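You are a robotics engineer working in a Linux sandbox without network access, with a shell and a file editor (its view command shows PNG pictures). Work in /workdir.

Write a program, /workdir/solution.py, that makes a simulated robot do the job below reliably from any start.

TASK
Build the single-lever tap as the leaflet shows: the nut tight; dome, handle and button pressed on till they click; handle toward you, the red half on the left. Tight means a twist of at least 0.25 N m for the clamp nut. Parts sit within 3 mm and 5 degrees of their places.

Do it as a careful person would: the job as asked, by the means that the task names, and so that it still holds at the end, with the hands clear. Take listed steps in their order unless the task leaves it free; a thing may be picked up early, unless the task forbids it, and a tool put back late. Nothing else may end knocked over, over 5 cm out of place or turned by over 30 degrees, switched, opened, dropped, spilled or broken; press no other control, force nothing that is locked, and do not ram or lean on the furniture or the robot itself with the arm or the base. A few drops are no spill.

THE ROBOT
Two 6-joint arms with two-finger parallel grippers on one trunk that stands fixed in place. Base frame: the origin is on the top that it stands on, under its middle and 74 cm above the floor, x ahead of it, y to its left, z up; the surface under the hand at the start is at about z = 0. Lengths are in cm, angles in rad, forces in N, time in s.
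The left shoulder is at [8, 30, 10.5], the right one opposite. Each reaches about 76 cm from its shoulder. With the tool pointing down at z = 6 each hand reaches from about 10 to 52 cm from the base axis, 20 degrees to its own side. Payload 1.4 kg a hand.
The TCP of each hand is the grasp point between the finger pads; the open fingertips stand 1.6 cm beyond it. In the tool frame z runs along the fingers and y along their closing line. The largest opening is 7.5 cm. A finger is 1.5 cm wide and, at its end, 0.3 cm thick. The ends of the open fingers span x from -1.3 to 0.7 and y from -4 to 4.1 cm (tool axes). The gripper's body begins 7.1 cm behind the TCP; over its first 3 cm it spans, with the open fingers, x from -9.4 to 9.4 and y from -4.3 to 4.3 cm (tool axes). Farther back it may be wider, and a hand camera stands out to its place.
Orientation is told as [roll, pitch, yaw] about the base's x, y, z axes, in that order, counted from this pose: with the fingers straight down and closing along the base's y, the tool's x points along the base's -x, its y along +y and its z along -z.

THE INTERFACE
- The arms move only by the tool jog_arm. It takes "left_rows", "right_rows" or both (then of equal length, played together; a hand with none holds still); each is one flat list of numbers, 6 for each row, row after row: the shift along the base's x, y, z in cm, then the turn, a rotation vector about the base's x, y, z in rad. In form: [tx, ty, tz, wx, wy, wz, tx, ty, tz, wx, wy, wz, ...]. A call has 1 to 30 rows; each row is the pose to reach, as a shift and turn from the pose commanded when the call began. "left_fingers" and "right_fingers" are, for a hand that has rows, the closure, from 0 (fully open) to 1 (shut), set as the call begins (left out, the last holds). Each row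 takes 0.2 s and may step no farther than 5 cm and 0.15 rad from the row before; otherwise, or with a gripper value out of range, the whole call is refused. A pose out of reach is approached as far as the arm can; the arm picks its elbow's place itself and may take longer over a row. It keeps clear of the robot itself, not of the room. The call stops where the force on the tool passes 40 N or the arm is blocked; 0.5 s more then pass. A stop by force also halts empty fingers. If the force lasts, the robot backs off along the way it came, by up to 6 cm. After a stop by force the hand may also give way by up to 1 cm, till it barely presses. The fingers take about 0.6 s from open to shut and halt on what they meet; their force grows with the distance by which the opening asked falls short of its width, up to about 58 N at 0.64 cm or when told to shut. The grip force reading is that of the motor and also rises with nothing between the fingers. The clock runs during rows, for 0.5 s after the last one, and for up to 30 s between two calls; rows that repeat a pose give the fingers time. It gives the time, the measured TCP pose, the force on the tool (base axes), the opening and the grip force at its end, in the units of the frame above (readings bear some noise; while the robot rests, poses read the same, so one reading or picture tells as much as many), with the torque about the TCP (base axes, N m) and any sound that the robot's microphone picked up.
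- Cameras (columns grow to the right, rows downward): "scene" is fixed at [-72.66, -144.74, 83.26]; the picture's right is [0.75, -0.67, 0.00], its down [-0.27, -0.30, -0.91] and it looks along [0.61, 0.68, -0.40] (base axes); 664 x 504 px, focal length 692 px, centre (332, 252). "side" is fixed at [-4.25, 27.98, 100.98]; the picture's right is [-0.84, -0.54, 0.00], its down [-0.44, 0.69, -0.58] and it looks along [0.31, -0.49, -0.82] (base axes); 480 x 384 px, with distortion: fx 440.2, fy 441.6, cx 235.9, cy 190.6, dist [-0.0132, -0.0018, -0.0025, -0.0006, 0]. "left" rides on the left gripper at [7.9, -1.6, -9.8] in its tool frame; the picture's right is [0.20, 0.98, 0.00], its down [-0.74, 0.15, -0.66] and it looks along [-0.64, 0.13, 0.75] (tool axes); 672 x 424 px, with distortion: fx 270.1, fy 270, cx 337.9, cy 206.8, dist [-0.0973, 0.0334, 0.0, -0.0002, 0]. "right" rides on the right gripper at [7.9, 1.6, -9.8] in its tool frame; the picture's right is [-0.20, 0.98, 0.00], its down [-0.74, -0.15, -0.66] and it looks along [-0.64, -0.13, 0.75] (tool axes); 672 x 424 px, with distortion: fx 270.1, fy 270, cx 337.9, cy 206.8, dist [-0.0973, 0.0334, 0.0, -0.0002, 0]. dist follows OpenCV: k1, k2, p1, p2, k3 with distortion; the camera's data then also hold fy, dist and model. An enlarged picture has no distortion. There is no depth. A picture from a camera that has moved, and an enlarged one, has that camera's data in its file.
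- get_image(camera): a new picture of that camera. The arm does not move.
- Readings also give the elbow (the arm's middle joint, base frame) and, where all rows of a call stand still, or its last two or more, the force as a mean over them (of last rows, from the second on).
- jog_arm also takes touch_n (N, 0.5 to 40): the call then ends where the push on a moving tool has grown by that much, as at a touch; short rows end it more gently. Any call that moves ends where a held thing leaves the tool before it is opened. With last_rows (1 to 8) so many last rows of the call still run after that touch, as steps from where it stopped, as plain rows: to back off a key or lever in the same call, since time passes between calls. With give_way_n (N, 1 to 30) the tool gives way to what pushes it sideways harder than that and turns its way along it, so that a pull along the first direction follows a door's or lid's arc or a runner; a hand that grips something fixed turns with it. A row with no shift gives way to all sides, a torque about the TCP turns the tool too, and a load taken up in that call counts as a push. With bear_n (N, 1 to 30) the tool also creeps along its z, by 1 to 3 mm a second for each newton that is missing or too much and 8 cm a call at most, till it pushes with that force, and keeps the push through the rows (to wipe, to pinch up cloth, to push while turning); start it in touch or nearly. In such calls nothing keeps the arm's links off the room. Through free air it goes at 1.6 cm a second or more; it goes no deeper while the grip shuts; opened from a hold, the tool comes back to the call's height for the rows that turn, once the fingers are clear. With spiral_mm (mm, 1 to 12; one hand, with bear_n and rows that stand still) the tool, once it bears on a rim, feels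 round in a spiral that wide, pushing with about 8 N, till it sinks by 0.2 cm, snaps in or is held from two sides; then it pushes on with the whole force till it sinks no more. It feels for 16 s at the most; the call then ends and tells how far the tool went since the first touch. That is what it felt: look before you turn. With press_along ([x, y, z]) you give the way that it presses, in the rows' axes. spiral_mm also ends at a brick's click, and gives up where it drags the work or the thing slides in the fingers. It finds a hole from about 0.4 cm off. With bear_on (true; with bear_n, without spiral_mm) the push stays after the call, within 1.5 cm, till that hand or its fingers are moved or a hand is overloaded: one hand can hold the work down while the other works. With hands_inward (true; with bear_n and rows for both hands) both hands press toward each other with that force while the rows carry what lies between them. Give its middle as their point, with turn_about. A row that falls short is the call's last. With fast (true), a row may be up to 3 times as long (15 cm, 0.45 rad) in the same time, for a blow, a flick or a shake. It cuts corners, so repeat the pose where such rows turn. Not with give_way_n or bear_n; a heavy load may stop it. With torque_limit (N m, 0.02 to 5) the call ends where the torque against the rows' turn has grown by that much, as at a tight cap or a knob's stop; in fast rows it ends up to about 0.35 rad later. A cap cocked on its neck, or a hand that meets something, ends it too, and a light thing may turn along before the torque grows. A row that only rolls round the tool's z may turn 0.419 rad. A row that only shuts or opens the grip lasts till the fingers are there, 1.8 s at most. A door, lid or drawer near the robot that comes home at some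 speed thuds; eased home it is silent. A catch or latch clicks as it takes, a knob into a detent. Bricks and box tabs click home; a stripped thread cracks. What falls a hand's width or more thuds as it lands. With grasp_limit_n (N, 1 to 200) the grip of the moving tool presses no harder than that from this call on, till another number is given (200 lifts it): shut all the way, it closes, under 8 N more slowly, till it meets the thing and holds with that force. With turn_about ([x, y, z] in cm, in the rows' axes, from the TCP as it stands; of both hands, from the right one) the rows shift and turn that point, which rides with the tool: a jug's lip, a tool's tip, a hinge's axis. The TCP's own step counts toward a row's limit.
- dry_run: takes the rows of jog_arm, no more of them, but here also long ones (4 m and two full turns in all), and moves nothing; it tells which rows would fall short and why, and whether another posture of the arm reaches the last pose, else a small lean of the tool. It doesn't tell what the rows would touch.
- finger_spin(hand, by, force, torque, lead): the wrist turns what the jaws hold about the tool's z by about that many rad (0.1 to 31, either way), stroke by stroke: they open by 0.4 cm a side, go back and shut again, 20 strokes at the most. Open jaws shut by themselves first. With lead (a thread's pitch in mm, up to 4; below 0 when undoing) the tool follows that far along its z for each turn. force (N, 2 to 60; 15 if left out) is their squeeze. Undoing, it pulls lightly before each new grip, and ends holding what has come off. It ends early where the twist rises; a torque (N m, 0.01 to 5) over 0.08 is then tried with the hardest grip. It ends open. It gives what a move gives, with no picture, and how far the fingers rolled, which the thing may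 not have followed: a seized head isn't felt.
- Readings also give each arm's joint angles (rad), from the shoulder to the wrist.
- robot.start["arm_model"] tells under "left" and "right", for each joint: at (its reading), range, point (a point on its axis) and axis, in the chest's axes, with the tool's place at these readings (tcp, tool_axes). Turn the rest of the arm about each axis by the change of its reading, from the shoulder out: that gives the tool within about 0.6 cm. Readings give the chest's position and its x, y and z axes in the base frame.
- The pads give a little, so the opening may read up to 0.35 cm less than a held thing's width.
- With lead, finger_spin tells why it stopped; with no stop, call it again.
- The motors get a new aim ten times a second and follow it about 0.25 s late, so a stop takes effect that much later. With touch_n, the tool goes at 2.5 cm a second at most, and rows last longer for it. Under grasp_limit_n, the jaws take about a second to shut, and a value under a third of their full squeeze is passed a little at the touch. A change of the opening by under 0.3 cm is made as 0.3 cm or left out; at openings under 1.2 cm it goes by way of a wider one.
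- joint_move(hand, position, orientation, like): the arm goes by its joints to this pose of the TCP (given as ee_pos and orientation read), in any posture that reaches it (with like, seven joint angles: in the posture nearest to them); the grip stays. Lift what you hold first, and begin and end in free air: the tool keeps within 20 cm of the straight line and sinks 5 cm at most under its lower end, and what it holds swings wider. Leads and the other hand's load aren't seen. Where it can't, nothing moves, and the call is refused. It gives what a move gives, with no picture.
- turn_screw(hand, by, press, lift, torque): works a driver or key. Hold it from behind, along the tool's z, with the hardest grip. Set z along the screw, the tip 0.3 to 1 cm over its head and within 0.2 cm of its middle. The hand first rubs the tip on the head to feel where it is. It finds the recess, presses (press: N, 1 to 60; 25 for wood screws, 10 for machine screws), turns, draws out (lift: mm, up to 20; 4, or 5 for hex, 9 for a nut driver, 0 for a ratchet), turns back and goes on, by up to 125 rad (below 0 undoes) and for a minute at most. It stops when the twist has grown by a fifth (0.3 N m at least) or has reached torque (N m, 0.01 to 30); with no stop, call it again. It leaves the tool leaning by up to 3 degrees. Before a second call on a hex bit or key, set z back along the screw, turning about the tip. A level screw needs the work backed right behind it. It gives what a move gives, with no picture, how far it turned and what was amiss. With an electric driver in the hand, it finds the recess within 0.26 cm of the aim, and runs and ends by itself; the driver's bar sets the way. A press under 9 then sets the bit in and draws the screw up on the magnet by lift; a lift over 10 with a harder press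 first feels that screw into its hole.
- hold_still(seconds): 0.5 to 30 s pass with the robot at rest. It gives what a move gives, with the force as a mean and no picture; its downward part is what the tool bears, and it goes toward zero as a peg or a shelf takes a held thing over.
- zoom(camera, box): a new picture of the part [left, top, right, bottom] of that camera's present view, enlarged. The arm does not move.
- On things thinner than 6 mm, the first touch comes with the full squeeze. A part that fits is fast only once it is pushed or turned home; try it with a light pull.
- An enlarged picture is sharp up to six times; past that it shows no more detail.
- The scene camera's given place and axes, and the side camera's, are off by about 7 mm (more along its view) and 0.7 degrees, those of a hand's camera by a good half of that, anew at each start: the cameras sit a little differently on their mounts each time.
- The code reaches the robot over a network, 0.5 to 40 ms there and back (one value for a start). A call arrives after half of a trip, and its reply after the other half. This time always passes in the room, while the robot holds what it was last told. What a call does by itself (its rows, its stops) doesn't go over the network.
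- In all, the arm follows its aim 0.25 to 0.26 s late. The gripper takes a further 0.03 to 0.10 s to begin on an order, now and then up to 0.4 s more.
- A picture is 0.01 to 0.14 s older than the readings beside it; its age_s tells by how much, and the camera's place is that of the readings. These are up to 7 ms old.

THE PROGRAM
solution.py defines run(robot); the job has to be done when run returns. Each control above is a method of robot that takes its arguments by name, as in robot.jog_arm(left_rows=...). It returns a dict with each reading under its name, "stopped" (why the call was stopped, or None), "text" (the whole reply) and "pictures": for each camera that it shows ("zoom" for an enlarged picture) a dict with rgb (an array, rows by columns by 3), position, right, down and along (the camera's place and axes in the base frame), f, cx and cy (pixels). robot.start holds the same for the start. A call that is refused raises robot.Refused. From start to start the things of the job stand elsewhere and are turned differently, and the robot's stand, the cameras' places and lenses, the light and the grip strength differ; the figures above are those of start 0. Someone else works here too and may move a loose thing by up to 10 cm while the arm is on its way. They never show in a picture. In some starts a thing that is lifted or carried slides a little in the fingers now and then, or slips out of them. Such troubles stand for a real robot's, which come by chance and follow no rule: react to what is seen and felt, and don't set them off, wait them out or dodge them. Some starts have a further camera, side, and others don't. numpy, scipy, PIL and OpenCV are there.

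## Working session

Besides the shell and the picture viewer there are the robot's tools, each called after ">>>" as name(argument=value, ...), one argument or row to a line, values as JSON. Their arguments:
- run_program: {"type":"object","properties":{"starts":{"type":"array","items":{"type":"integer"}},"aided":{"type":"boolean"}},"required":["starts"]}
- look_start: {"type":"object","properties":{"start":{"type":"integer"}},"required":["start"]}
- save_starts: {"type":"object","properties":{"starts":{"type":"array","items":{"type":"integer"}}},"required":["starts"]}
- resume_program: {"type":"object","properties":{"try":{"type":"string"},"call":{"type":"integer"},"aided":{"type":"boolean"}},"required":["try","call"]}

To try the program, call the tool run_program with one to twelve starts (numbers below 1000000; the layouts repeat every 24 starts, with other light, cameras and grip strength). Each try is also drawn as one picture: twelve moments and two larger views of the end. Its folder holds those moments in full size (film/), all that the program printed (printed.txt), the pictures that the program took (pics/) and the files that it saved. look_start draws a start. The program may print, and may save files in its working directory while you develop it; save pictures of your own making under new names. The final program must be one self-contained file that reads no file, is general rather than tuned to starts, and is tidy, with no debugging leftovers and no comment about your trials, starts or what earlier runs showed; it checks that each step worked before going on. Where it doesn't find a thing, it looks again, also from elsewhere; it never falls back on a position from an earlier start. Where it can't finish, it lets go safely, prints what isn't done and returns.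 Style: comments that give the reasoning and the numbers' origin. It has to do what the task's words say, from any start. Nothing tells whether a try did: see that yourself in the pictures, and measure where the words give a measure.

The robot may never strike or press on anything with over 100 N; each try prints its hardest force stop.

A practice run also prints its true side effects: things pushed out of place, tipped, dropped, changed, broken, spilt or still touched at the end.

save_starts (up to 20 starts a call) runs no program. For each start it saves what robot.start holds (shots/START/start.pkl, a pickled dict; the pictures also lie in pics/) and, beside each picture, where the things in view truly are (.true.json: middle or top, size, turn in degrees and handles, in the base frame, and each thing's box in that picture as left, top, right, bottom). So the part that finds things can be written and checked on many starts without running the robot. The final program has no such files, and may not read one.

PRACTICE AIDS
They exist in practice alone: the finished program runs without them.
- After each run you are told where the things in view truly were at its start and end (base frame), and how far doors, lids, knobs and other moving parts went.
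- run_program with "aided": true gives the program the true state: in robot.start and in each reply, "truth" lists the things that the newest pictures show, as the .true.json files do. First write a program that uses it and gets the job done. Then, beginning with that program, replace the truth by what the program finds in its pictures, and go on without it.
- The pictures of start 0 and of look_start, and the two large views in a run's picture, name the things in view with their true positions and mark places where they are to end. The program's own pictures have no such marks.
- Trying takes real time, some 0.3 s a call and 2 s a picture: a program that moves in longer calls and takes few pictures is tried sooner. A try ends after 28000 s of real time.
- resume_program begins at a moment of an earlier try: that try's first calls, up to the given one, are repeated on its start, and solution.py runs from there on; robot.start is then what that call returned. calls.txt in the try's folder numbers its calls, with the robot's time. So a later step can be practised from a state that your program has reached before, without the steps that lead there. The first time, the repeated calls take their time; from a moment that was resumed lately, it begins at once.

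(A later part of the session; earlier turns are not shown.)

```bash
cd /workdir; cat src/a_geom.py src/b_mesh.py src/c_parts.py
```

```text
import itertools
import math

import cv2
import numpy as np
from scipy.spatial.transform import Rotation

UP = np.array([0.0, 0.0, 1.0])
# Tool axes with the fingers straight down, as the robot's description gives them.
TOOL_DOWN = np.diag([-1.0, 1.0, -1.0])


# ---------------------------------------------------------------- rigid poses
def rot(v):
    return Rotation.from_rotvec(v).as_matrix()


def rotvec(R):
    return Rotation.from_matrix(R).as_rotvec()


def pose(R=None, p=(0, 0, 0)):
    T = np.eye(4)
    if R is not None:
        T[:3, :3] = R
    T[:3, 3] = p
    return T


def flat_pose(x, y, z=0.0, yaw=0.0):
    return pose(rot([0, 0, yaw]), (x, y, z))


def inv(T):
    return pose(T[:3, :3].T, -T[:3, :3].T @ T[:3, 3])


def apply(T, P):
    return np.asarray(P, float) @ T[:3, :3].T + T[:3, 3]


def shifted(T, d):
    return pose(T[:3, :3], T[:3, 3] + d)


def unit(v):
    v = np.asarray(v, float)
    return v / (np.linalg.norm(v, axis=-1, keepdims=True) + 1e-12)


def norm(v):
    return float(np.linalg.norm(v))


def wrap(a):
    return (a + math.pi) % (2 * math.pi) - math.pi


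def yaw_of(T):
    return math.atan2(T[1, 0] - T[0, 1], T[0, 0] + T[1, 1])


def tool_pose(p, yaw=0.0, lean=0.0):
    """Fingers down, then leant by `lean` so that they point along the heading `yaw`."""
    return pose(rot([0, 0, yaw]) @ rot([0, -lean, 0]) @ TOOL_DOWN, p)


def blend(A, B, t):
    return nudged(A, t * gap(B, A))


def gap(A, B):
    """The shift and the turn that lead from pose B to pose A."""
    return np.r_[A[:3, 3] - B[:3, 3], rotvec(A[:3, :3] @ B[:3, :3].T)]


def nudged(T, d):
    return pose(rot(d[3:]) @ T[:3, :3], T[:3, 3] + d[:3])


def tilt_of(T):
    return math.acos(np.clip(T[2, 2], -1, 1))


# ----------------------------------------------------------------- kinematics
class Kinematics:
    """Closed-form kinematics of one arm, with lengths taken from robot.start["arm_model"].

    Joints: base turn, shoulder, elbow, wrist pitch, wrist swing, roll. The last two axes
    meet in a point that stays in the arm's upright plane, which gives the closed form.
    """
    JOINTS = [0, 1, 3, 4, 5, 6]

    def __init__(self, model, chest):
        at = np.array(model["at"])[self.JOINTS]
        pts = np.array(model["point"])[self.JOINTS] + chest
        axes = unit(np.array(model["axis"])[self.JOINTS])
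        self.limits = np.array(model["range"])[self.JOINTS]
        tool = pose(Rotation.from_matrix(np.array(model["tool_axes"]).T).as_matrix(), np.add(model["tcp"], chest))
        self.base = pts[0, :2]
        self.sign = float(np.sign(axes[0, 2]))
        self.shoulder = np.array([norm(pts[1, :2] - self.base), pts[1, 2]])
        self.upper, self.fore = norm(pts[2] - pts[1]), norm(pts[3] - pts[2])
        fore = pts[3] - pts[2]
        self.fore_bend = at[1] + at[2] - math.atan2(norm(fore[:2]), fore[2])
        wrist = pts[5] + axes[5] * ((pts[4] - pts[5]) @ axes[5])
        self.link = norm(wrist - pts[3])
        self.wrist_in_tool = apply(inv(tool), wrist)

    def chain(self, q):
        """For joint angles (..., 6): the tool's pose, and the places of shoulder, elbow, wrist
        pitch, wrist centre and the swing motor's far end."""
        q0, q1, q2, q3, q4, q5 = np.moveaxis(np.asarray(q, float), -1, 0)[..., None]
        heading, swing, roll = self.sign * q0, self.sign * (math.pi / 2 - q4), self.sign * q5
        out = np.concatenate([np.cos(heading), np.sin(heading), 0 * heading], -1)

        def ray(angle):
            return np.sin(angle) * out + np.cos(angle) * UP
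        shoulder = np.append(self.base, self.shoulder[1]) + self.shoulder[0] * out
        elbow = shoulder + self.upper * ray(q1)
        wrist = elbow + self.fore * ray(q1 + q2 - self.fore_bend)
        link, x0 = ray(q1 + q2 + q3), ray(q1 + q2 + q3 + math.pi / 2)
        centre = wrist + self.link * link
        z = np.cos(swing) * link + np.sin(swing) * np.cross(UP, out)
        x = np.cos(roll) * x0 + np.sin(roll) * np.cross(z, x0)
        T = np.zeros(z.shape[:-1] + (4, 4))
        T[..., :3, :3] = np.stack([x, np.cross(z, x), z], -1)
        T[..., :3, 3], T[..., 3, 3] = centre - T[..., :3, :3] @ self.wrist_in_tool, 1
        return T, np.stack([shoulder, elbow, wrist, centre, centre - 7 * x0], -2)

    def forward(self, q):
        return self.chain(q)[0]

    def jacobian(self, q):
        """Shift (cm) and turn of the tool for each radian of each joint."""
        T = self.forward(q + 1e-5 * np.eye(7, 6))
        return np.array([gap(A, T[6]) for A in T[:6]]).T / 1e-5

    def weight_torques(self, q):
        """What the arm's own weight (kg, rough figures for an arm of this size) asks of each joint."""
        T, points = self.chain(q + 1e-5 * np.eye(7, 6))
        energy = 0.0981 * (points[:, :4, 2] @ [0.65, 1.15, 0.7, 0.65] + 0.7 * (T[:, 2] @ [-3, 0, -9, 1]))
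        return (energy[6] - energy[:6]) / 1e-5

    def inverse(self, T):
        """Elbow-up joint angles for poses (..., 4, 4), and their least distance from a limit."""
        R, s = T[..., :3, :3], self.sign
        w = T[..., :3, 3] + R @ self.wrist_in_tool
        d = w[..., :2] - self.base
        heading = np.arctan2(d[..., 1], d[..., 0])
        out = np.stack([np.cos(heading), np.sin(heading), 0 * heading], -1)
        side = np.stack([-np.sin(heading), np.cos(heading), 0 * heading], -1)
        z = R[..., :, 2]
        swing = np.arcsin(np.clip((z * side).sum(-1), -1, 1))
        pitch = np.arctan2((z * out).sum(-1), z[..., 2]) % (2 * math.pi)
        r = np.hypot(d[..., 0], d[..., 1]) - self.link * np.sin(pitch) - self.shoulder[0]
        h = w[..., 2] - self.link * np.cos(pitch) - self.shoulder[1]
        c = (r * r + h * h - self.upper ** 2 - self.fore ** 2) / (2 * self.upper * self.fore)
        bend = np.arccos(np.clip(c, -1, 1))
        q1 = np.arctan2(r, h) - np.arctan2(self.fore * np.sin(bend), self.upper + self.fore * np.cos(bend))
        q2 = bend + self.fore_bend
        x0 = np.cos(pitch)[..., None] * out - np.sin(pitch)[..., None] * UP
        roll = np.arctan2((R[..., :, 0] * np.cross(z, x0)).sum(-1), (R[..., :, 0] * x0).sum(-1))
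        q = np.stack([s * heading, q1, q2, pitch - q1 - q2, math.pi / 2 - s * swing, s * roll], -1)
        margin = np.minimum(q - self.limits[:, 0], self.limits[:, 1] - q).min(-1)
        # A stretched elbow is a limit too: there the tool can't be moved outward.
        return q, np.minimum(margin, np.where(c < 1, bend - 0.3, 0.7 - c))
# --------------------------------------------------------------------- meshes
# A piece is (vertices, quads, material of each quad). A face of HIDDEN material lies inside
# another piece and gives no edge.
HIDDEN, CHROME, BRASS, WOOD, WHITE, BLUE, RED, YELLOW, BLACK, PAPER = range(10)


def loft(rings, materials):
    """Skin over closed outlines; they run upward along the outside, anticlockwise."""
    n = len(rings[0])
    materials = np.broadcast_to(materials, (len(rings) - 1,)) if np.ndim(materials) < 2 else materials
    quads, mats = [], []
    for k in range(len(rings) - 1):
        for i in range(n):
            j = (i + 1) % n
            quads.append((k * n + i, k * n + j, k * n + n + j, k * n + n + i))
            mats.append(materials[k][i] if np.ndim(materials) == 2 else materials[k])
    return np.concatenate(rings), np.array(quads), np.array(mats)


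def lathe(profile, materials, n=48):
    a = np.arange(n) * 2 * math.pi / n
    return loft([np.stack([max(r, 1e-3) * np.cos(a), max(r, 1e-3) * np.sin(a), 0 * a + z], 1)
                 for r, z in profile], materials)


def washer(inner, outer, height, bevel_in, bevel_out, material, n=48):
    return lathe([(inner, 0), (outer, 0), (outer, height - bevel_out), (outer - bevel_out, height),
                  (inner + bevel_in, height), (inner, height - bevel_in), (inner, 0)], material, n)


def block(lo, hi, material, bevel=0.0):
    def outline(z, inset):
        (x0, y0), (x1, y1) = np.add(lo[:2], inset), np.subtract(hi[:2], inset)
        b = max(min(bevel, (x1 - x0) / 2, (y1 - y0) / 2), 1e-4)
        if not bevel:
            return np.array([(x0, y0, z), (x1, y0, z), (x1, y1, z), (x0, y1, z)])
        return np.array([(x0 + b, y0, z), (x1 - b, y0, z), (x1, y0 + b, z), (x1, y1 - b, z),
                         (x1 - b, y1, z), (x0 + b, y1, z), (x0, y1 - b, z), (x0, y0 + b, z)])

    def middle(z):
        return outline(z, 0) * [1e-3, 1e-3, 1] + np.append(np.add(lo[:2], hi[:2]) / 2, 0)
    rings = [outline(lo[2], 0), outline(hi[2], 0)]
    if bevel:
        rings = [outline(lo[2], bevel), outline(lo[2] + bevel, 0), outline(hi[2] - bevel, 0),
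                 outline(hi[2], bevel)]
    return loft([middle(lo[2])] + rings + [middle(hi[2])], material)


def pipe(path, radius, material, n=24):
    """Round tube along a path of (x, z) points, closed at its far end."""
    path = np.array(path, float)
    along = unit(np.gradient(path, axis=0))
    steps = unit(np.diff(path, axis=0))
    along[1:-1] = unit(steps[1:] + steps[:-1])
    a = np.arange(n) * 2 * math.pi / n
    rings = [np.array([x, 0, z]) + radius * (np.outer(np.cos(a), [tz, 0, -tx]) + np.outer(np.sin(a), [0, 1, 0]))
             for (x, z), (tx, tz) in zip(path, along)]
    rings.append(rings[-1].mean(0) + 1e-3 * (rings[-1] - rings[-1].mean(0)))
    return loft(rings, material)


def moved(piece, T):
    return apply(T, piece[0]), piece[1], piece[2]


class Shape:
    """A mesh that knows which of its edges show in a picture: outlines, creases, colour borders."""

    def __init__(self, *pieces):
        starts = np.cumsum([0] + [len(p[0]) for p in pieces])
        self.vertices = V = np.concatenate([p[0] for p in pieces])
        self.quads = Q = np.concatenate([p[1] + s for p, s in zip(pieces, starts)])
        self.material = np.concatenate([p[2] for p in pieces])
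        cross = np.cross(V[Q[:, 2]] - V[Q[:, 0]], V[Q[:, 3]] - V[Q[:, 1]])
        self.normals, self.centres = unit(cross), V[Q].mean(1)
        self.areas = np.linalg.norm(cross, axis=1) / 2
        # Vertices that coincide within one piece are one vertex, so closed profiles close.
        piece_of = np.repeat(np.arange(len(pieces)), np.diff(starts))
        _, same = np.unique(np.c_[piece_of, np.round(V * 1e5)], axis=0, return_inverse=True)
        same, open_edges, edges = same.ravel(), {}, []
        for f, quad in enumerate(Q.tolist()):
            for a, b in zip(quad, quad[1:] + quad[:1]):
                other = open_edges.pop((same[b], same[a]), None)
                if other is None:
                    open_edges[same[a], same[b]] = f
                else:
                    edges.append((a, b, f, other))
        E = np.array(edges)
        E = E[(self.material[E[:, 2:]] != HIDDEN).all(1)]
        self.edges, self.edge_faces = E[:, :2], E[:, 2:]
        bend = (self.normals[E[:, 2]] * self.normals[E[:, 3]]).sum(1)
        self.painted = self.material[E[:, 2]] != self.material[E[:, 3]]
        self.creased = bend < math.cos(math.radians(35))
        self.middle = (V.min(0) + V.max(0)) / 2
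        self.radius = float(np.linalg.norm(V - self.middle, axis=1).max())

    def facing(self, eye):
        return ((eye - self.centres) * self.normals).sum(1) > 0

    def surface_points(self, spacing):
        """Points strewn over the faces, about `spacing` apart, with their faces."""
        total = np.cumsum(self.areas * (self.material != HIDDEN))
        count = max(int(total[-1] / spacing ** 2), 8)
        face = np.searchsorted(total, (np.arange(count) + 0.5) * total[-1] / count)
        # Steps by the plastic number fill a square evenly without any randomness.
        s, t = ((0.5 + np.outer([0.7548777, 0.5698403], np.arange(count))) % 1)[..., None]
        a, b, c, d = self.vertices[self.quads[face]].transpose(1, 0, 2)
        return (a * (1 - s) + b * s) * (1 - t) + (d * (1 - s) + c * s) * t, face
# ---------------------------------------------------------------- the things
# All sizes are measured from enlarged pictures of the parts. Each part has its origin in the
# middle of its underside, z up, and x toward the front of the finished tap.
BOARD_TOP, BODY_TOP, BODY_FLOOR = 1.8, 10.3, 7.8
SPOUT_PATH = [(2.3, 2.4), (3.0, 2.4), (3.98, 2.41), (14.86, 7.8), (15.26, 7.91), (15.68, 7.89),
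              (16.06, 7.72), (16.37, 7.43), (16.55, 7.06), (16.95, 5.7)]


def shoulder(r, z, width, height, n):
    return [(r - width + width * math.cos(a), z - height + height * math.sin(a))
            for a in np.linspace(0, math.pi / 2, n)]


def pieces_of(kind, n):
    """The pieces of one thing, with n sides to a circle."""
    if kind == "base ring":
        return [washer(2.15, 2.9, 1.04, 0.085, 0.055, CHROME, n)]
    if kind == "glide ring":
        return [washer(2.12, 2.71, 0.35, 0.08, 0.05, WHITE, n)]
    if kind == "spout":
        return [washer(2.125, 2.7, 4.68, 0.1, 0.05, CHROME, n), pipe(SPOUT_PATH, 1.03, CHROME, n // 2)]
    if kind == "cartridge":
        return [lathe([(0, 0.05), (1.75, 0.05), (1.75, 3.5), (1.21, 3.5), (1.21, 4.62), (1.13, 4.72), (0, 4.72)],
                      [BLUE, BLUE, BLUE, WHITE, WHITE, WHITE], n),
                block((-0.452, -0.452, 4.5), (0.452, 0.452, 6.1), WHITE, 0.05),
                block((1.6, -0.22, 0.27), (2.03, 0.22, 3.38), YELLOW)]
    if kind == "nut":
        return [lathe([(2.1, 0), (2.37, 0), (2.37, 2.545), (2.315, 2.6), (1.278, 2.6), (1.278, 2.2),
                       (2.1, 2.2), (2.1, 0)], BRASS, n)]
    if kind == "dome":
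        return [lathe([(2.45, 0), (2.74, 0)] + shoulder(2.74, 3.6, 0.89, 0.7, 5)
                      + [(1.335, 3.6), (1.335, 3.15), (2.45, 2.65), (2.45, 0)], CHROME, n)]
    if kind == "handle":
        return [lathe([(0, 0), (2.24, 0)] + shoulder(2.24, 1.85, 0.3, 0.3, 4)
                      + [(0.4, 1.85), (0.4, 2.35), (0.295, 2.455), (0, 2.455)], CHROME, n),
                moved(block((1.5, -0.76, -0.31), (8.6, 0.76, 0.31), CHROME, 0.1),
                      pose(rot([0, -0.22, 0]), (0, 0, 1.03)))]
    if kind == "button":
        # Seen from the front (+x), the left is -y.
        halves = np.where(np.arange(n) < n // 2, BLUE, RED)
        return [lathe([(0, 0), (1, 0), (1, 0.9), (0.9, 1), (0, 1)], np.tile(halves, (4, 1)), n)]
    if kind == "tap":
        profile = [(0, 1.3), (2.1, 1.3), (2.1, BOARD_TOP), (2.1, 3.9), (2.1, 4.1), (2.1, 7.31), (2.1, 7.51),
                   (2.1, BODY_TOP - 0.075), (2.025, BODY_TOP), (1.88, BODY_TOP), (1.79, BODY_TOP - 0.09),
                   (1.79, BODY_FLOOR), (0, BODY_FLOOR)]
        return [lathe(profile, [HIDDEN, WOOD, BRASS, BLACK, BRASS, BLACK] + [BRASS] * 5 + [HIDDEN], n),
                block((-5.5, -7, 0), (5.5, 7, BOARD_TOP), WOOD, 0.1)]
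    if kind == "peg board":
        return [block((-4, -4.5, 0), (18, 4.5, 1.2), WOOD), lathe([(0, 1), (1.9, 1), (1.9, 5.8), (0, 5.8)], WOOD, n)]
    if kind == "ribbed board":
        return [block((-8.5, -3.5, 0), (8.5, 3.5, 0.8), WOOD)] + [
            block((x - 0.4, -3.3, 0.5), (x + 0.4, 3.3, 1.6), WOOD) for x in (-5.7, -3.3, 3.3, 5.7)]
    if kind == "leaflet":
        return [moved(block((-0.3, -21, 0), (0, 21, 29.7), PAPER), pose(rot([0, -0.47, 0]), (0, 0, 0.1)))]
    raise KeyError(kind)


_shapes = {}


def shape_of(kind, n=48):
    if (kind, n) not in _shapes:
        _shapes[kind, n] = Shape(*pieces_of(kind, n))
    return _shapes[kind, n]


# ------------------------------------------------------------ the robot's bulk
# A finger's sections from the tip back, in tool axes: z, x from and to, inner and outer face.
# They are fitted to the fingers' outlines in the hand cameras.
FINGER = [(1.6, -0.36, 0.58, 0.02, 0.27), (1.35, -0.62, 0.65, 0.0, 0.3), (0.0, -1.82, 0.65, 0.01, 0.54),
          (-1.2, -2.89, 0.67, 0.08, 0.75), (-2.6, -4.16, 0.7, 0.17, 1.31), (-4.0, -5.42, 0.71, 0.25, 1.89),
          (-5.4, -7.5, 0.6, 0.32, 2.56), (-6.8, -9.4, 0.6, 0.32, 2.6)]
TIP = FINGER[0][0]


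def finger(opening, side, grow=0.0, count=len(FINGER)):
    rings = []
    for k, (z, x0, x1, inner, outer) in enumerate(FINGER[:count]):
        y0, y1 = sorted((side * (opening / 2 + inner - grow), side * (opening / 2 + outer + grow)))
        z += grow * (k == 0)
        rings.insert(0, np.array([(x0 - grow, y0, z), (x1 + grow, y0, z), (x1 + grow, y1, z), (x0 - grow, y1, z)]))
    ends = [r.mean(0) + 1e-3 * (r - r.mean(0)) for r in (rings[0], rings[-1])]
    return loft([ends[0]] + rings + [ends[1]], [HIDDEN] + [BLACK] * count)


def rod(a, b, radius, n=8):
    z = unit(np.subtract(b, a))
    x = unit(np.cross(z, [0.3, 0.5, 0.8]))
    length = norm(np.subtract(b, a))
    return moved(lathe([(0, 0), (radius, 0), (radius, length), (0, length)], BLACK, n),
                 pose(np.stack([x, np.cross(z, x), z], 1), a))


def hand_pieces(opening, grow=0.0):
    return [finger(opening, 1, grow), finger(opening, -1, grow),
            block((-9.4 - grow, -6.2 - grow, -8.0), (1.6 + grow, 6.2 + grow, -6.5), BLACK),
            rod((-4.4, 0, -9), (-4.4, 0, -20), 3.0 + grow)]


# The camera mast between the arms: foot, then the pole that leans back.
MAST = [((0, 0, 0), (0, 0, 9), 4.8), ((0, 0, 9), (-16, 0, 55), 2.2), ((-16, 0, 55), (-14, 0, 80), 2.2)]
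```

```bash
cd /workdir; cat src/d_vision.py src/e_space.py
```

```text
# --------------------------------------------------------------------- vision
class View:
    """A picture without distortion, and the pose of its camera."""

    def __init__(self, picture, T=None):
        rgb, self.f = picture["rgb"], float(picture["f"])
        self.centre = np.array([picture["cx"], picture["cy"]], float) - 0.5
        if picture.get("dist") is not None:
            K = np.array([[self.f, 0, self.centre[0]], [0, picture.get("fy", self.f), self.centre[1]], [0, 0, 1]])
            square = K.copy()
            square[1, 1] = self.f
            rgb = cv2.undistort(rgb, K, np.array(picture["dist"], float), None, square)
        self.rgb = rgb
        self.size = np.array(rgb.shape[1::-1])
        self.smooth = cv2.GaussianBlur(rgb.astype(np.float32), (0, 0), 0.7)
        axes = np.array([picture["right"], picture["down"], picture["along"]], float).T
        self.T = pose(Rotation.from_matrix(axes).as_matrix(), picture["position"]) if T is None else T
        # An edge within this many pixels counts as found: 1.3, or 0.25 mm at the hand's distance.
        self.tolerance = max(1.3, self.f * 0.025 / 13)
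        self.blockers = []
        self._responses = None

    @property
    def eye(self):
        return self.T[:3, 3]

    def pixels(self, C):
        return self.centre + self.f * C[..., :2] / np.maximum(C[..., 2:], 0.3)

    def project(self, P):
        return self.pixels(apply(inv(self.T), P))

    def rays(self, uv):
        x = (np.asarray(uv, float) - self.centre) / self.f
        return unit(np.concatenate([x, np.ones_like(x[..., :1])], -1)) @ self.T[:3, :3].T

    def on_level(self, uv, z):
        d = self.rays(uv)
        return self.eye + d * ((z - self.eye[2]) / np.minimum(d[..., 2:], -1e-3))

    def inside(self, uv, margin=2):
        return ((uv >= margin) & (uv <= self.size - 1 - margin)).all(-1)

    def sample(self, uv):
        uv = np.asarray(uv, np.float32)
        flat = cv2.remap(self.smooth, uv.reshape(len(uv), -1, 2), None, cv2.INTER_LINEAR,
                         borderMode=cv2.BORDER_REPLICATE)
        return flat.reshape(uv.shape[:-1] + (3,))

    def hidden(self, C, bodies):
        """Which points (camera axes) lie behind a face of one of the (shape, pose) bodies."""
        out = np.zeros(len(C), bool)
        if not len(C):
            return out
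        x = (C[:, :2] / C[:, 2:]).astype(np.float32)
        for shape, T in bodies:
            A = inv(self.T) @ T
            front = shape.facing(inv(A)[:3, 3])
            corners = apply(A, shape.vertices)[shape.quads[front]]
            normals = shape.normals[front] @ A[:3, :3].T
            q = (corners[..., :2] / np.maximum(corners[..., 2:], 0.05)).astype(np.float32)
            lo, hi = q.min(1), q.max(1)
            near = (lo < x.max(0)).all(1) & (hi > x.min(0)).all(1) & (corners[..., 2].min(1) > 0.05)
            q, lo, hi, corners, normals = q[near], lo[near], hi[near], corners[near], normals[near]
            i, f = np.nonzero((x[:, None, 0] >= lo[:, 0]) & (x[:, None, 0] <= hi[:, 0])
                              & (x[:, None, 1] >= lo[:, 1]) & (x[:, None, 1] <= hi[:, 1]))
            side, to = (np.roll(q, -1, 1) - q)[f], x[i, None] - q[f]
            within = (side[..., 0] * to[..., 1] - side[..., 1] * to[..., 0] <= 1e-9).all(1)
            i, f = i[within], f[within]
            share = (normals[f] * corners[f].mean(1)).sum(1) / np.minimum((normals[f] * C[i]).sum(1), -1e-9)
            out[i[(1 - share) * C[i, 2] > 0.08]] = True
        return out

    def edge_points(self, shape, T, spacing, others=(), clip=True):
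        """Points on the shape's edges that should show, about `spacing` pixels apart."""
        A = inv(self.T) @ T
        front = shape.facing(inv(A)[:3, 3])[shape.edge_faces]
        contour = front[:, 0] != front[:, 1]
        edge = np.nonzero(contour | (front[:, 0] & (shape.creased | shape.painted)))[0]
        ends = apply(A, shape.vertices[shape.edges[edge]])
        ahead = ends[..., 2].min(1) > 1.0
        edge, ends = edge[ahead], ends[ahead]
        uv = self.pixels(ends)
        length = np.minimum(np.linalg.norm(uv[:, 1] - uv[:, 0], axis=1), 3000)
        total = np.concatenate([[0], np.cumsum(length)])
        at = np.arange(spacing / 2, total[-1], spacing)
        k = np.searchsorted(total, at) - 1
        t = ((at - total[k]) / length[k])[:, None]
        C = ends[k, 0] * (1 - t) + ends[k, 1] * t
        keep = self.inside(self.pixels(C), 3) if clip else np.ones(len(C), bool)
        keep[keep] = ~self.hidden(C[keep], [(shape, T), *others])
        own = int(keep.sum())
        if clip:
            keep[keep] = ~self.hidden(C[keep], self.blockers)
        k, t, C = k[keep], t[keep], C[keep]
        e = edge[k]
        d = unit(uv[k, 1] - uv[k, 0])
        # Normals point away from the face that shows, which is outward at an outline.
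        normal = np.stack([-d[:, 1], d[:, 0]], 1) * np.where(front[e, 0], 1, -1)[:, None]
        face = np.where(front[e, 0], shape.edge_faces[e, 0], shape.edge_faces[e, 1])
        return dict(P=apply(inv(A), C), uv=self.pixels(C), normal=normal, edge=e, t=t, own=own,
                    material=shape.material[face], strong=contour[e] | shape.painted[e])

    def edge_strength(self, uv, normal, reach):
        """Colour step across each edge point, at offsets of -reach to reach pixels."""
        offsets = np.arange(-2 * reach - 2, 2 * reach + 3) / 2
        along = np.stack([-normal[:, 1], normal[:, 0]], 1)
        line = uv[:, None] + offsets[None, :, None] * normal[:, None]
        colour = sum(self.sample(line + k * along[:, None]) for k in (-1.5, 0, 1.5)) / 3
        step = np.linalg.norm(colour[:, 3:] - colour[:, :-3], axis=2) / 1.5
        return (offsets[3:] + offsets[:-3]) / 2, step


def nearest_edges(view, uv, normal, reach):
    """For each point the offset of the likeliest edge within reach, and how clear it is (0..1)."""
    offsets, step = view.edge_strength(uv, normal, reach)
    peak = (step[:, 1:-1] >= step[:, :-2]) & (step[:, 1:-1] > step[:, 2:])
    # Steps under about 2 grey levels a pixel are grain; over about 12 they are all alike.
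    clear = np.clip((step[:, 1:-1] - 1.5) / (step[:, 1:-1] + 6.0), 0, 1) * peak
    k = (clear * np.exp(-0.5 * (offsets[1:-1] / (0.7 * reach)) ** 2)).argmax(1)
    i = np.arange(len(uv))
    a, b, c = step[i, k], step[i, k + 1], step[i, k + 2]
    return offsets[k + 1] + 0.25 * (a - c) / np.minimum(a - 2 * b + c, -1e-6) * peak[i, k], clear[i, k]


def pixel_jacobian(view, W, normal, pivot):
    """How far world points move along their normals in the picture, for a shift and a turn."""
    C = apply(inv(view.T), W)
    g = np.c_[normal, -(normal * C[:, :2]).sum(1) / C[:, 2]] * (view.f / C[:, 2:]) @ view.T[:3, :3].T
    return np.c_[g, np.cross(W - pivot, g)]


class Fit:
    """A fitted pose, the share of its edges that the picture bears out, and its covariance."""

    def __init__(self, T, score=0.0, count=0, covariance=None):
        self.T, self.score, self.count, self.covariance = T, score, count, covariance


def spread(shift, tilt, turn=None, axis=UP):
    """Covariance of a pose: shift in cm, tilt of `axis` and turn about it in rad."""
    C, along = np.zeros((6, 6)), np.outer(axis, axis)
    C[:3, :3] = np.diag(np.broadcast_to(shift, 3) ** 2.0)
    C[3:, 3:] = (np.eye(3) - along) * tilt ** 2 + along * (turn or tilt) ** 2
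    return C


def refine(views, shape, T, covariance, reaches=(8, 5, 3, 2), others=(), prior=None):
    """Pulls a shape's edges onto those of the pictures, as far as `covariance` about `prior` allows."""
    prior = T if prior is None else prior
    stiffness = np.linalg.inv(covariance)
    fit = Fit(T)
    for reach in reaches:
        matches = []
        for view in views:
            size = view.f * shape.radius / max(norm(apply(T, shape.middle) - view.eye), shape.radius)
            e = view.edge_points(shape, T, float(np.clip(size / 30, 2, 5)), others)
            if len(e["P"]) >= 8:
                offset, clear = nearest_edges(view, e["uv"], e["normal"], reach)
                matches.append((view, e, e["uv"] + offset[:, None] * e["normal"], clear))
        if not matches:
            return Fit(T)
        for _ in range(4):
            H, g = stiffness.copy(), -stiffness @ gap(T, prior)
            good = total = 0
            for view, e, found, clear in matches:
                W = apply(T, e["P"])
                miss = ((found - view.project(W)) * e["normal"]).sum(1)
                weight = np.where(e["strong"], 1.0, 0.4)
                good += (weight * np.minimum(clear / 0.4, 1) * (np.abs(miss) < view.tolerance)).sum()
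                total += weight.sum()
                # Neighbouring points err together, so each counts as good to 2 pixels only.
                w = weight * clear / (1 + (miss / (0.3 * reach)) ** 2) / 2.0 ** 2
                J = pixel_jacobian(view, W, e["normal"], T[:3, 3])
                H += J.T @ (J * w[:, None])
                g += J.T @ (w * miss)
            T = nudged(T, np.linalg.solve(H, g))
        fit = Fit(T, good / total, sum(len(m[3]) for m in matches), np.linalg.inv(H))
    return fit


def edge_responses(view):
    """For 8 directions, how clearly an edge runs across that direction near each pixel."""
    if view._responses is None:
        gx, gy = (cv2.Sobel(view.smooth, cv2.CV_32F, *d, scale=1 / 8) for d in ((1, 0), (0, 1)))
        xx, xy, yy = (cv2.GaussianBlur((a * b).sum(2), (0, 0), 0.8) for a, b in ((gx, gx), (gx, gy), (gy, gy)))
        size = np.sqrt(xx + yy)
        ridge = size / (cv2.dilate(size, np.ones((3, 3))) + 1e-3)
        clear = np.clip((size - 1.5) / (size + 6.0), 0, 1) * ridge ** 2
        view._responses = []
        for a in np.arange(8) * math.pi / 8:
            agree = ((xx - yy) * math.cos(2 * a) + 2 * xy * math.sin(2 * a)) / (xx + yy + 1e-3)
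            response = cv2.dilate(clear * np.maximum(agree, 0) ** 2, np.ones((3, 3)))
            view._responses.append(cv2.GaussianBlur(response, (0, 0), 0.8))
    return view._responses


def slide(view, shape, T, reach, others=(), points=120):
    """Slides the shape's outline over the picture, `reach` pixels each way; gives the score map."""
    size = view.f * shape.radius / max(norm(apply(T, shape.middle) - view.eye), shape.radius)
    e = view.edge_points(shape, T, max(size * 14 / points, 1.5), others, clip=False)
    responses, n = edge_responses(view), 2 * reach + 1
    score = np.zeros((n, n), np.float32)
    bins = np.round(np.arctan2(e["normal"][:, 1], e["normal"][:, 0]) / (math.pi / 8)).astype(int) % 8
    weights = np.where(e["strong"], 1.0, 0.4)
    for (u, v), k, w in zip((np.round(e["uv"]).astype(int) - reach).tolist(), bins.tolist(), weights.tolist()):
        patch = responses[k][max(v, 0):max(v + n, 0), max(u, 0):max(u + n, 0)]
        top, left = max(-v, 0), max(-u, 0)
        score[top:top + patch.shape[0], left:left + patch.shape[1]] += w * patch
    return score / max(weights.sum(), 1)


def best_slide(view, shape, T, reach, others=(), level=False):
    """The pose, slid across the line of sight (or over its level), that matches best."""
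    score = slide(view, shape, T, reach, others)
    v, u = np.unravel_index(score.argmax(), score.shape)
    middle = apply(T, shape.middle)
    uv = view.project(middle) + (u - reach, v - reach)
    to = view.on_level(uv, middle[2]) if level else view.eye + view.rays(uv) * norm(middle - view.eye)
    return Fit(shifted(T, to - middle), float(score[v, u]))


def search(view, shape, poses, covariance, others=(), keep=2):
    """The best fit near any of the guessed poses; each is tried as it is and slid to its best match."""
    distance = norm(apply(poses[0], shape.middle) - view.eye)
    doubt = math.sqrt(covariance[:3, :3].diagonal().max()) * view.f / distance
    slid = [(best_slide(view, shape, T, int(np.clip(2.5 * doubt, 6, 110)), others), T) for T in poses]
    slid.sort(key=lambda pair: -pair[0].score)
    starts = [(fit.T, prior) for fit, prior in slid[:keep]] + [(slid[0][1],) * 2] * (doubt < 40)
    fits = []
    for T, prior in starts:
        fit = refine([view], shape, T, covariance, (10, 7, 5, 3, 2), others, prior)
        d = gap(fit.T, prior)
        # Of two fits that are nearly as good, the one nearer to the guess wins.
        fit.prior, fit.surprise = prior, float(d @ np.linalg.solve(covariance, d))
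        fits.append(fit)
    return max(fits, key=lambda fit: fit.score - 0.003 * fit.surprise)
# ----------------------------------------------------------------- free space
# A solid is (pose, half sizes, whether it is round about its z, radius of a skin round it).
def cuboid(lo, hi, T=np.eye(4)):
    return T @ pose(p=np.add(lo, hi) / 2), np.subtract(hi, lo) / 2, False, 0.0


def drum(r, z0, z1):
    return pose(p=(0, 0, (z0 + z1) / 2)), np.array([r, 1e3, (z1 - z0) / 2]), True, 0.0


def capsule(a, b, r):
    z = unit(np.subtract(b, a))
    x = unit(np.cross(z, [0.3, 0.5, 0.8]))
    T = pose(np.stack([x, np.cross(z, x), z], 1), np.add(a, b) / 2)
    return T, np.array([0, 0, norm(np.subtract(b, a)) / 2]), False, r


TUBE = [(x, 0, z) for x, z in (SPOUT_PATH[k] for k in (1, 2, 3, 6, 9))]
LEANING = pose(rot([0, -0.47, 0]))
SOLIDS = {
    "base ring": [drum(2.9, 0, 1.04)],
    "glide ring": [drum(2.71, 0, 0.35)],
    "spout": [drum(2.7, 0, 4.68)] + [capsule(a, b, 1.03) for a, b in zip(TUBE, TUBE[1:])],
    "cartridge": [drum(1.75, 0, 3.5), drum(1.21, 0, 4.72), drum(0.64, 0, 6.1),
                  cuboid((1.6, -0.22, 0.27), (2.03, 0.22, 3.38))],
    "nut": [drum(2.37, 0, 2.6)],
    "dome": [drum(2.74, 0, 3.6)],
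    "handle": [drum(2.24, 0, 1.85), drum(0.4, 0, 2.45),
               cuboid((1.5, -0.76, -0.31), (8.6, 0.76, 0.31), pose(rot([0, -0.22, 0]), (0, 0, 1.03)))],
    "button": [drum(1, 0, 1)],
    "tap": [cuboid((-5.5, -7, 0), (5.5, 7, BOARD_TOP)), cuboid((-1.3, -9.4, 0), (1.3, 9.4, 0.6)),
            drum(2.1, 0, BODY_TOP)],
    "peg board": [cuboid((-4, -4.5, 0), (18, 4.5, 1.2)), drum(1.9, 0, 5.8)],
    "ribbed board": [cuboid((-8.5, -3.5, 0), (8.5, 3.5, 0.8))]
    + [cuboid((x - 0.4, -3.3, 0), (x + 0.4, 3.3, 1.6)) for x in (-5.7, -3.3, 3.3, 5.7)],
    # The sheet with 1 cm to spare, and the stand behind it.
    "leaflet": [cuboid((-3, -22, 0), (1, 22, 30.7), LEANING), cuboid((-20, -22, 0), (-6, 22, 13))],
}


def solids_at(kind, T):
    return [(T @ A, *rest) for A, *rest in SOLIDS[kind]]


class Space:
    """Distances from balls (x, y, z, radius) to a set of solids."""

    def __init__(self, solids):
        poses, half, self.round, skin = (np.array(column) for column in zip(*solids))
        self.axes, self.places = poses[:, :3, :3].astype(np.float32), poses[:, :3, 3].astype(np.float32)
        self.half, self.skin = half.astype(np.float32), skin.astype(np.float32)

    def distance(self, P):
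        flat, best = P.reshape(-1, 3).astype(np.float32), np.inf
        for axes, place, half, is_round, skin in zip(self.axes, self.places, self.half, self.round, self.skin):
            x, y, z = np.abs(axes.T @ (flat - place).T)
            x, y, z = (np.sqrt(x * x + y * y) if is_round else x) - half[0], y - half[1], z - half[2]
            outside = np.sqrt(np.maximum(x, 0) ** 2 + np.maximum(y, 0) ** 2 + np.maximum(z, 0) ** 2)
            best = np.minimum(best, outside + np.minimum(np.maximum(np.maximum(x, y), z), 0) - skin)
        return best.reshape(P.shape[:-1])

    def clearance(self, balls):
        return (self.distance(balls[..., :3]) - balls[..., 3]).min(-1)


def finger_balls(opening):
    """Balls that fill the fingers; they grow toward the palm, where the hand's place is less sure."""
    table, balls = np.array(FINGER[::-1]), []
    for z in (1.45, 0.9, 0.2, -0.7, -1.8, -3.2, -4.8):
        x0, x1, inner, outer = (np.interp(z, table[:, 0], table[:, k]) for k in (1, 2, 3, 4))
        r, spare = (outer - inner) / 2, 0.08 * (1.45 - z)
        for x in np.linspace(x0 + r, x1 - r, int((x1 - x0) / (0.45 + 1.5 * r)) + 2):
            balls += [(x, side * (opening / 2 + inner + r + spare), z, r + spare) for side in (1, -1)]
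    return np.array(balls)


# Palm, gripper motor, camera bracket and camera, from the robot's description and its pictures.
PALM_BALLS = np.array([(x, y, -8.7, 1.9) for x in (-7.8, -5.2, -2.7, -0.2) for y in (-4.2, -1.4, 1.4, 4.2)]
                      + [(-4.4, 0, -12.5, 3.6), (4.3, 0, -11.8, 1.6), (8.6, -1.3, -10.6, 2.3), (8.6, 1.3, -10.6, 2.3)])


def hand_balls(opening):
    return np.concatenate([finger_balls(opening), PALM_BALLS])


def part_balls(kind, T):
    points = apply(T, shape_of(kind, 12).vertices)
    if kind in ("spout", "handle"):
        points = np.concatenate([points[::3], apply(T, shape_of(kind, 12).surface_points(1.6)[0])])
    _, first = np.unique(np.round(points / 1.2), axis=0, return_index=True)
    return np.c_[points[first], np.full(len(first), 0.1)]


def carried(T, balls):
    """Balls given in tool axes, for tool poses (..., 4, 4)."""
    P = balls[:, :3] @ np.swapaxes(T[..., :3, :3], -1, -2) + T[..., None, :3, 3]
    return np.concatenate([P, np.broadcast_to(balls[:, 3:], P.shape[:-1] + (1,))], -1)


def link_balls(points):
    """Balls along an arm's links, from the points of Kinematics.chain."""
    rows = [(0, 1, 0.35, 4.5), (0, 1, 0.7, 4.5), (1, 2, 0, 5.2), (1, 2, 0.25, 4.8), (1, 2, 0.5, 4.3),
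            (1, 2, 0.75, 4.3), (2, 3, 0, 4.8), (3, 4, 0, 4.2), (3, 4, 0.7, 3.8)]
    a, b, t, r = (np.array(column) for column in zip(*rows))
    P = points[..., a, :] * (1 - t[:, None]) + points[..., b, :] * t[:, None]
    return np.concatenate([P, np.broadcast_to(r[:, None], P.shape[:-1] + (1,))], -1)


def arm_rods(kin, q):
    """Rods (from, to, radius) round an arm's links, its wrist motors and its hand camera."""
    T, (shoulder, elbow, wrist, centre, motor) = kin.chain(q)
    return [(np.append(kin.base, 0), shoulder, 4.5), (shoulder, elbow, 4.0), (elbow, wrist, 4.5),
            (wrist, centre, 3.5), (centre, motor, 3.3), (apply(T, (-2, 0, -13)), apply(T, (8.8, 0, -10.6)), 1.0),
            (apply(T, (8.8, -1.7, -10.8)), apply(T, (8.8, 1.7, -10.8)), 1.8)]


def own_clearance(kin, points, balls):
    """How far balls (..., n, 4) stay from the arm's own foot and upper arm."""
    foot = np.broadcast_to(np.append(kin.base, 0), points[..., 0, :].shape)
    best = np.inf
    for a, b, r in ((foot, points[..., 0, :], 5.0), (points[..., 0, :], points[..., 1, :], 3.5)):
        d, to = (b - a)[..., None, :], balls[..., :3] - a[..., None, :]
        t = np.clip((to * d).sum(-1, keepdims=True) / (d * d).sum(-1, keepdims=True), 0, 1)
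        best = np.minimum(best, (np.linalg.norm(to - t * d, axis=-1) - r - balls[..., 3]).min(-1))
    return best
```

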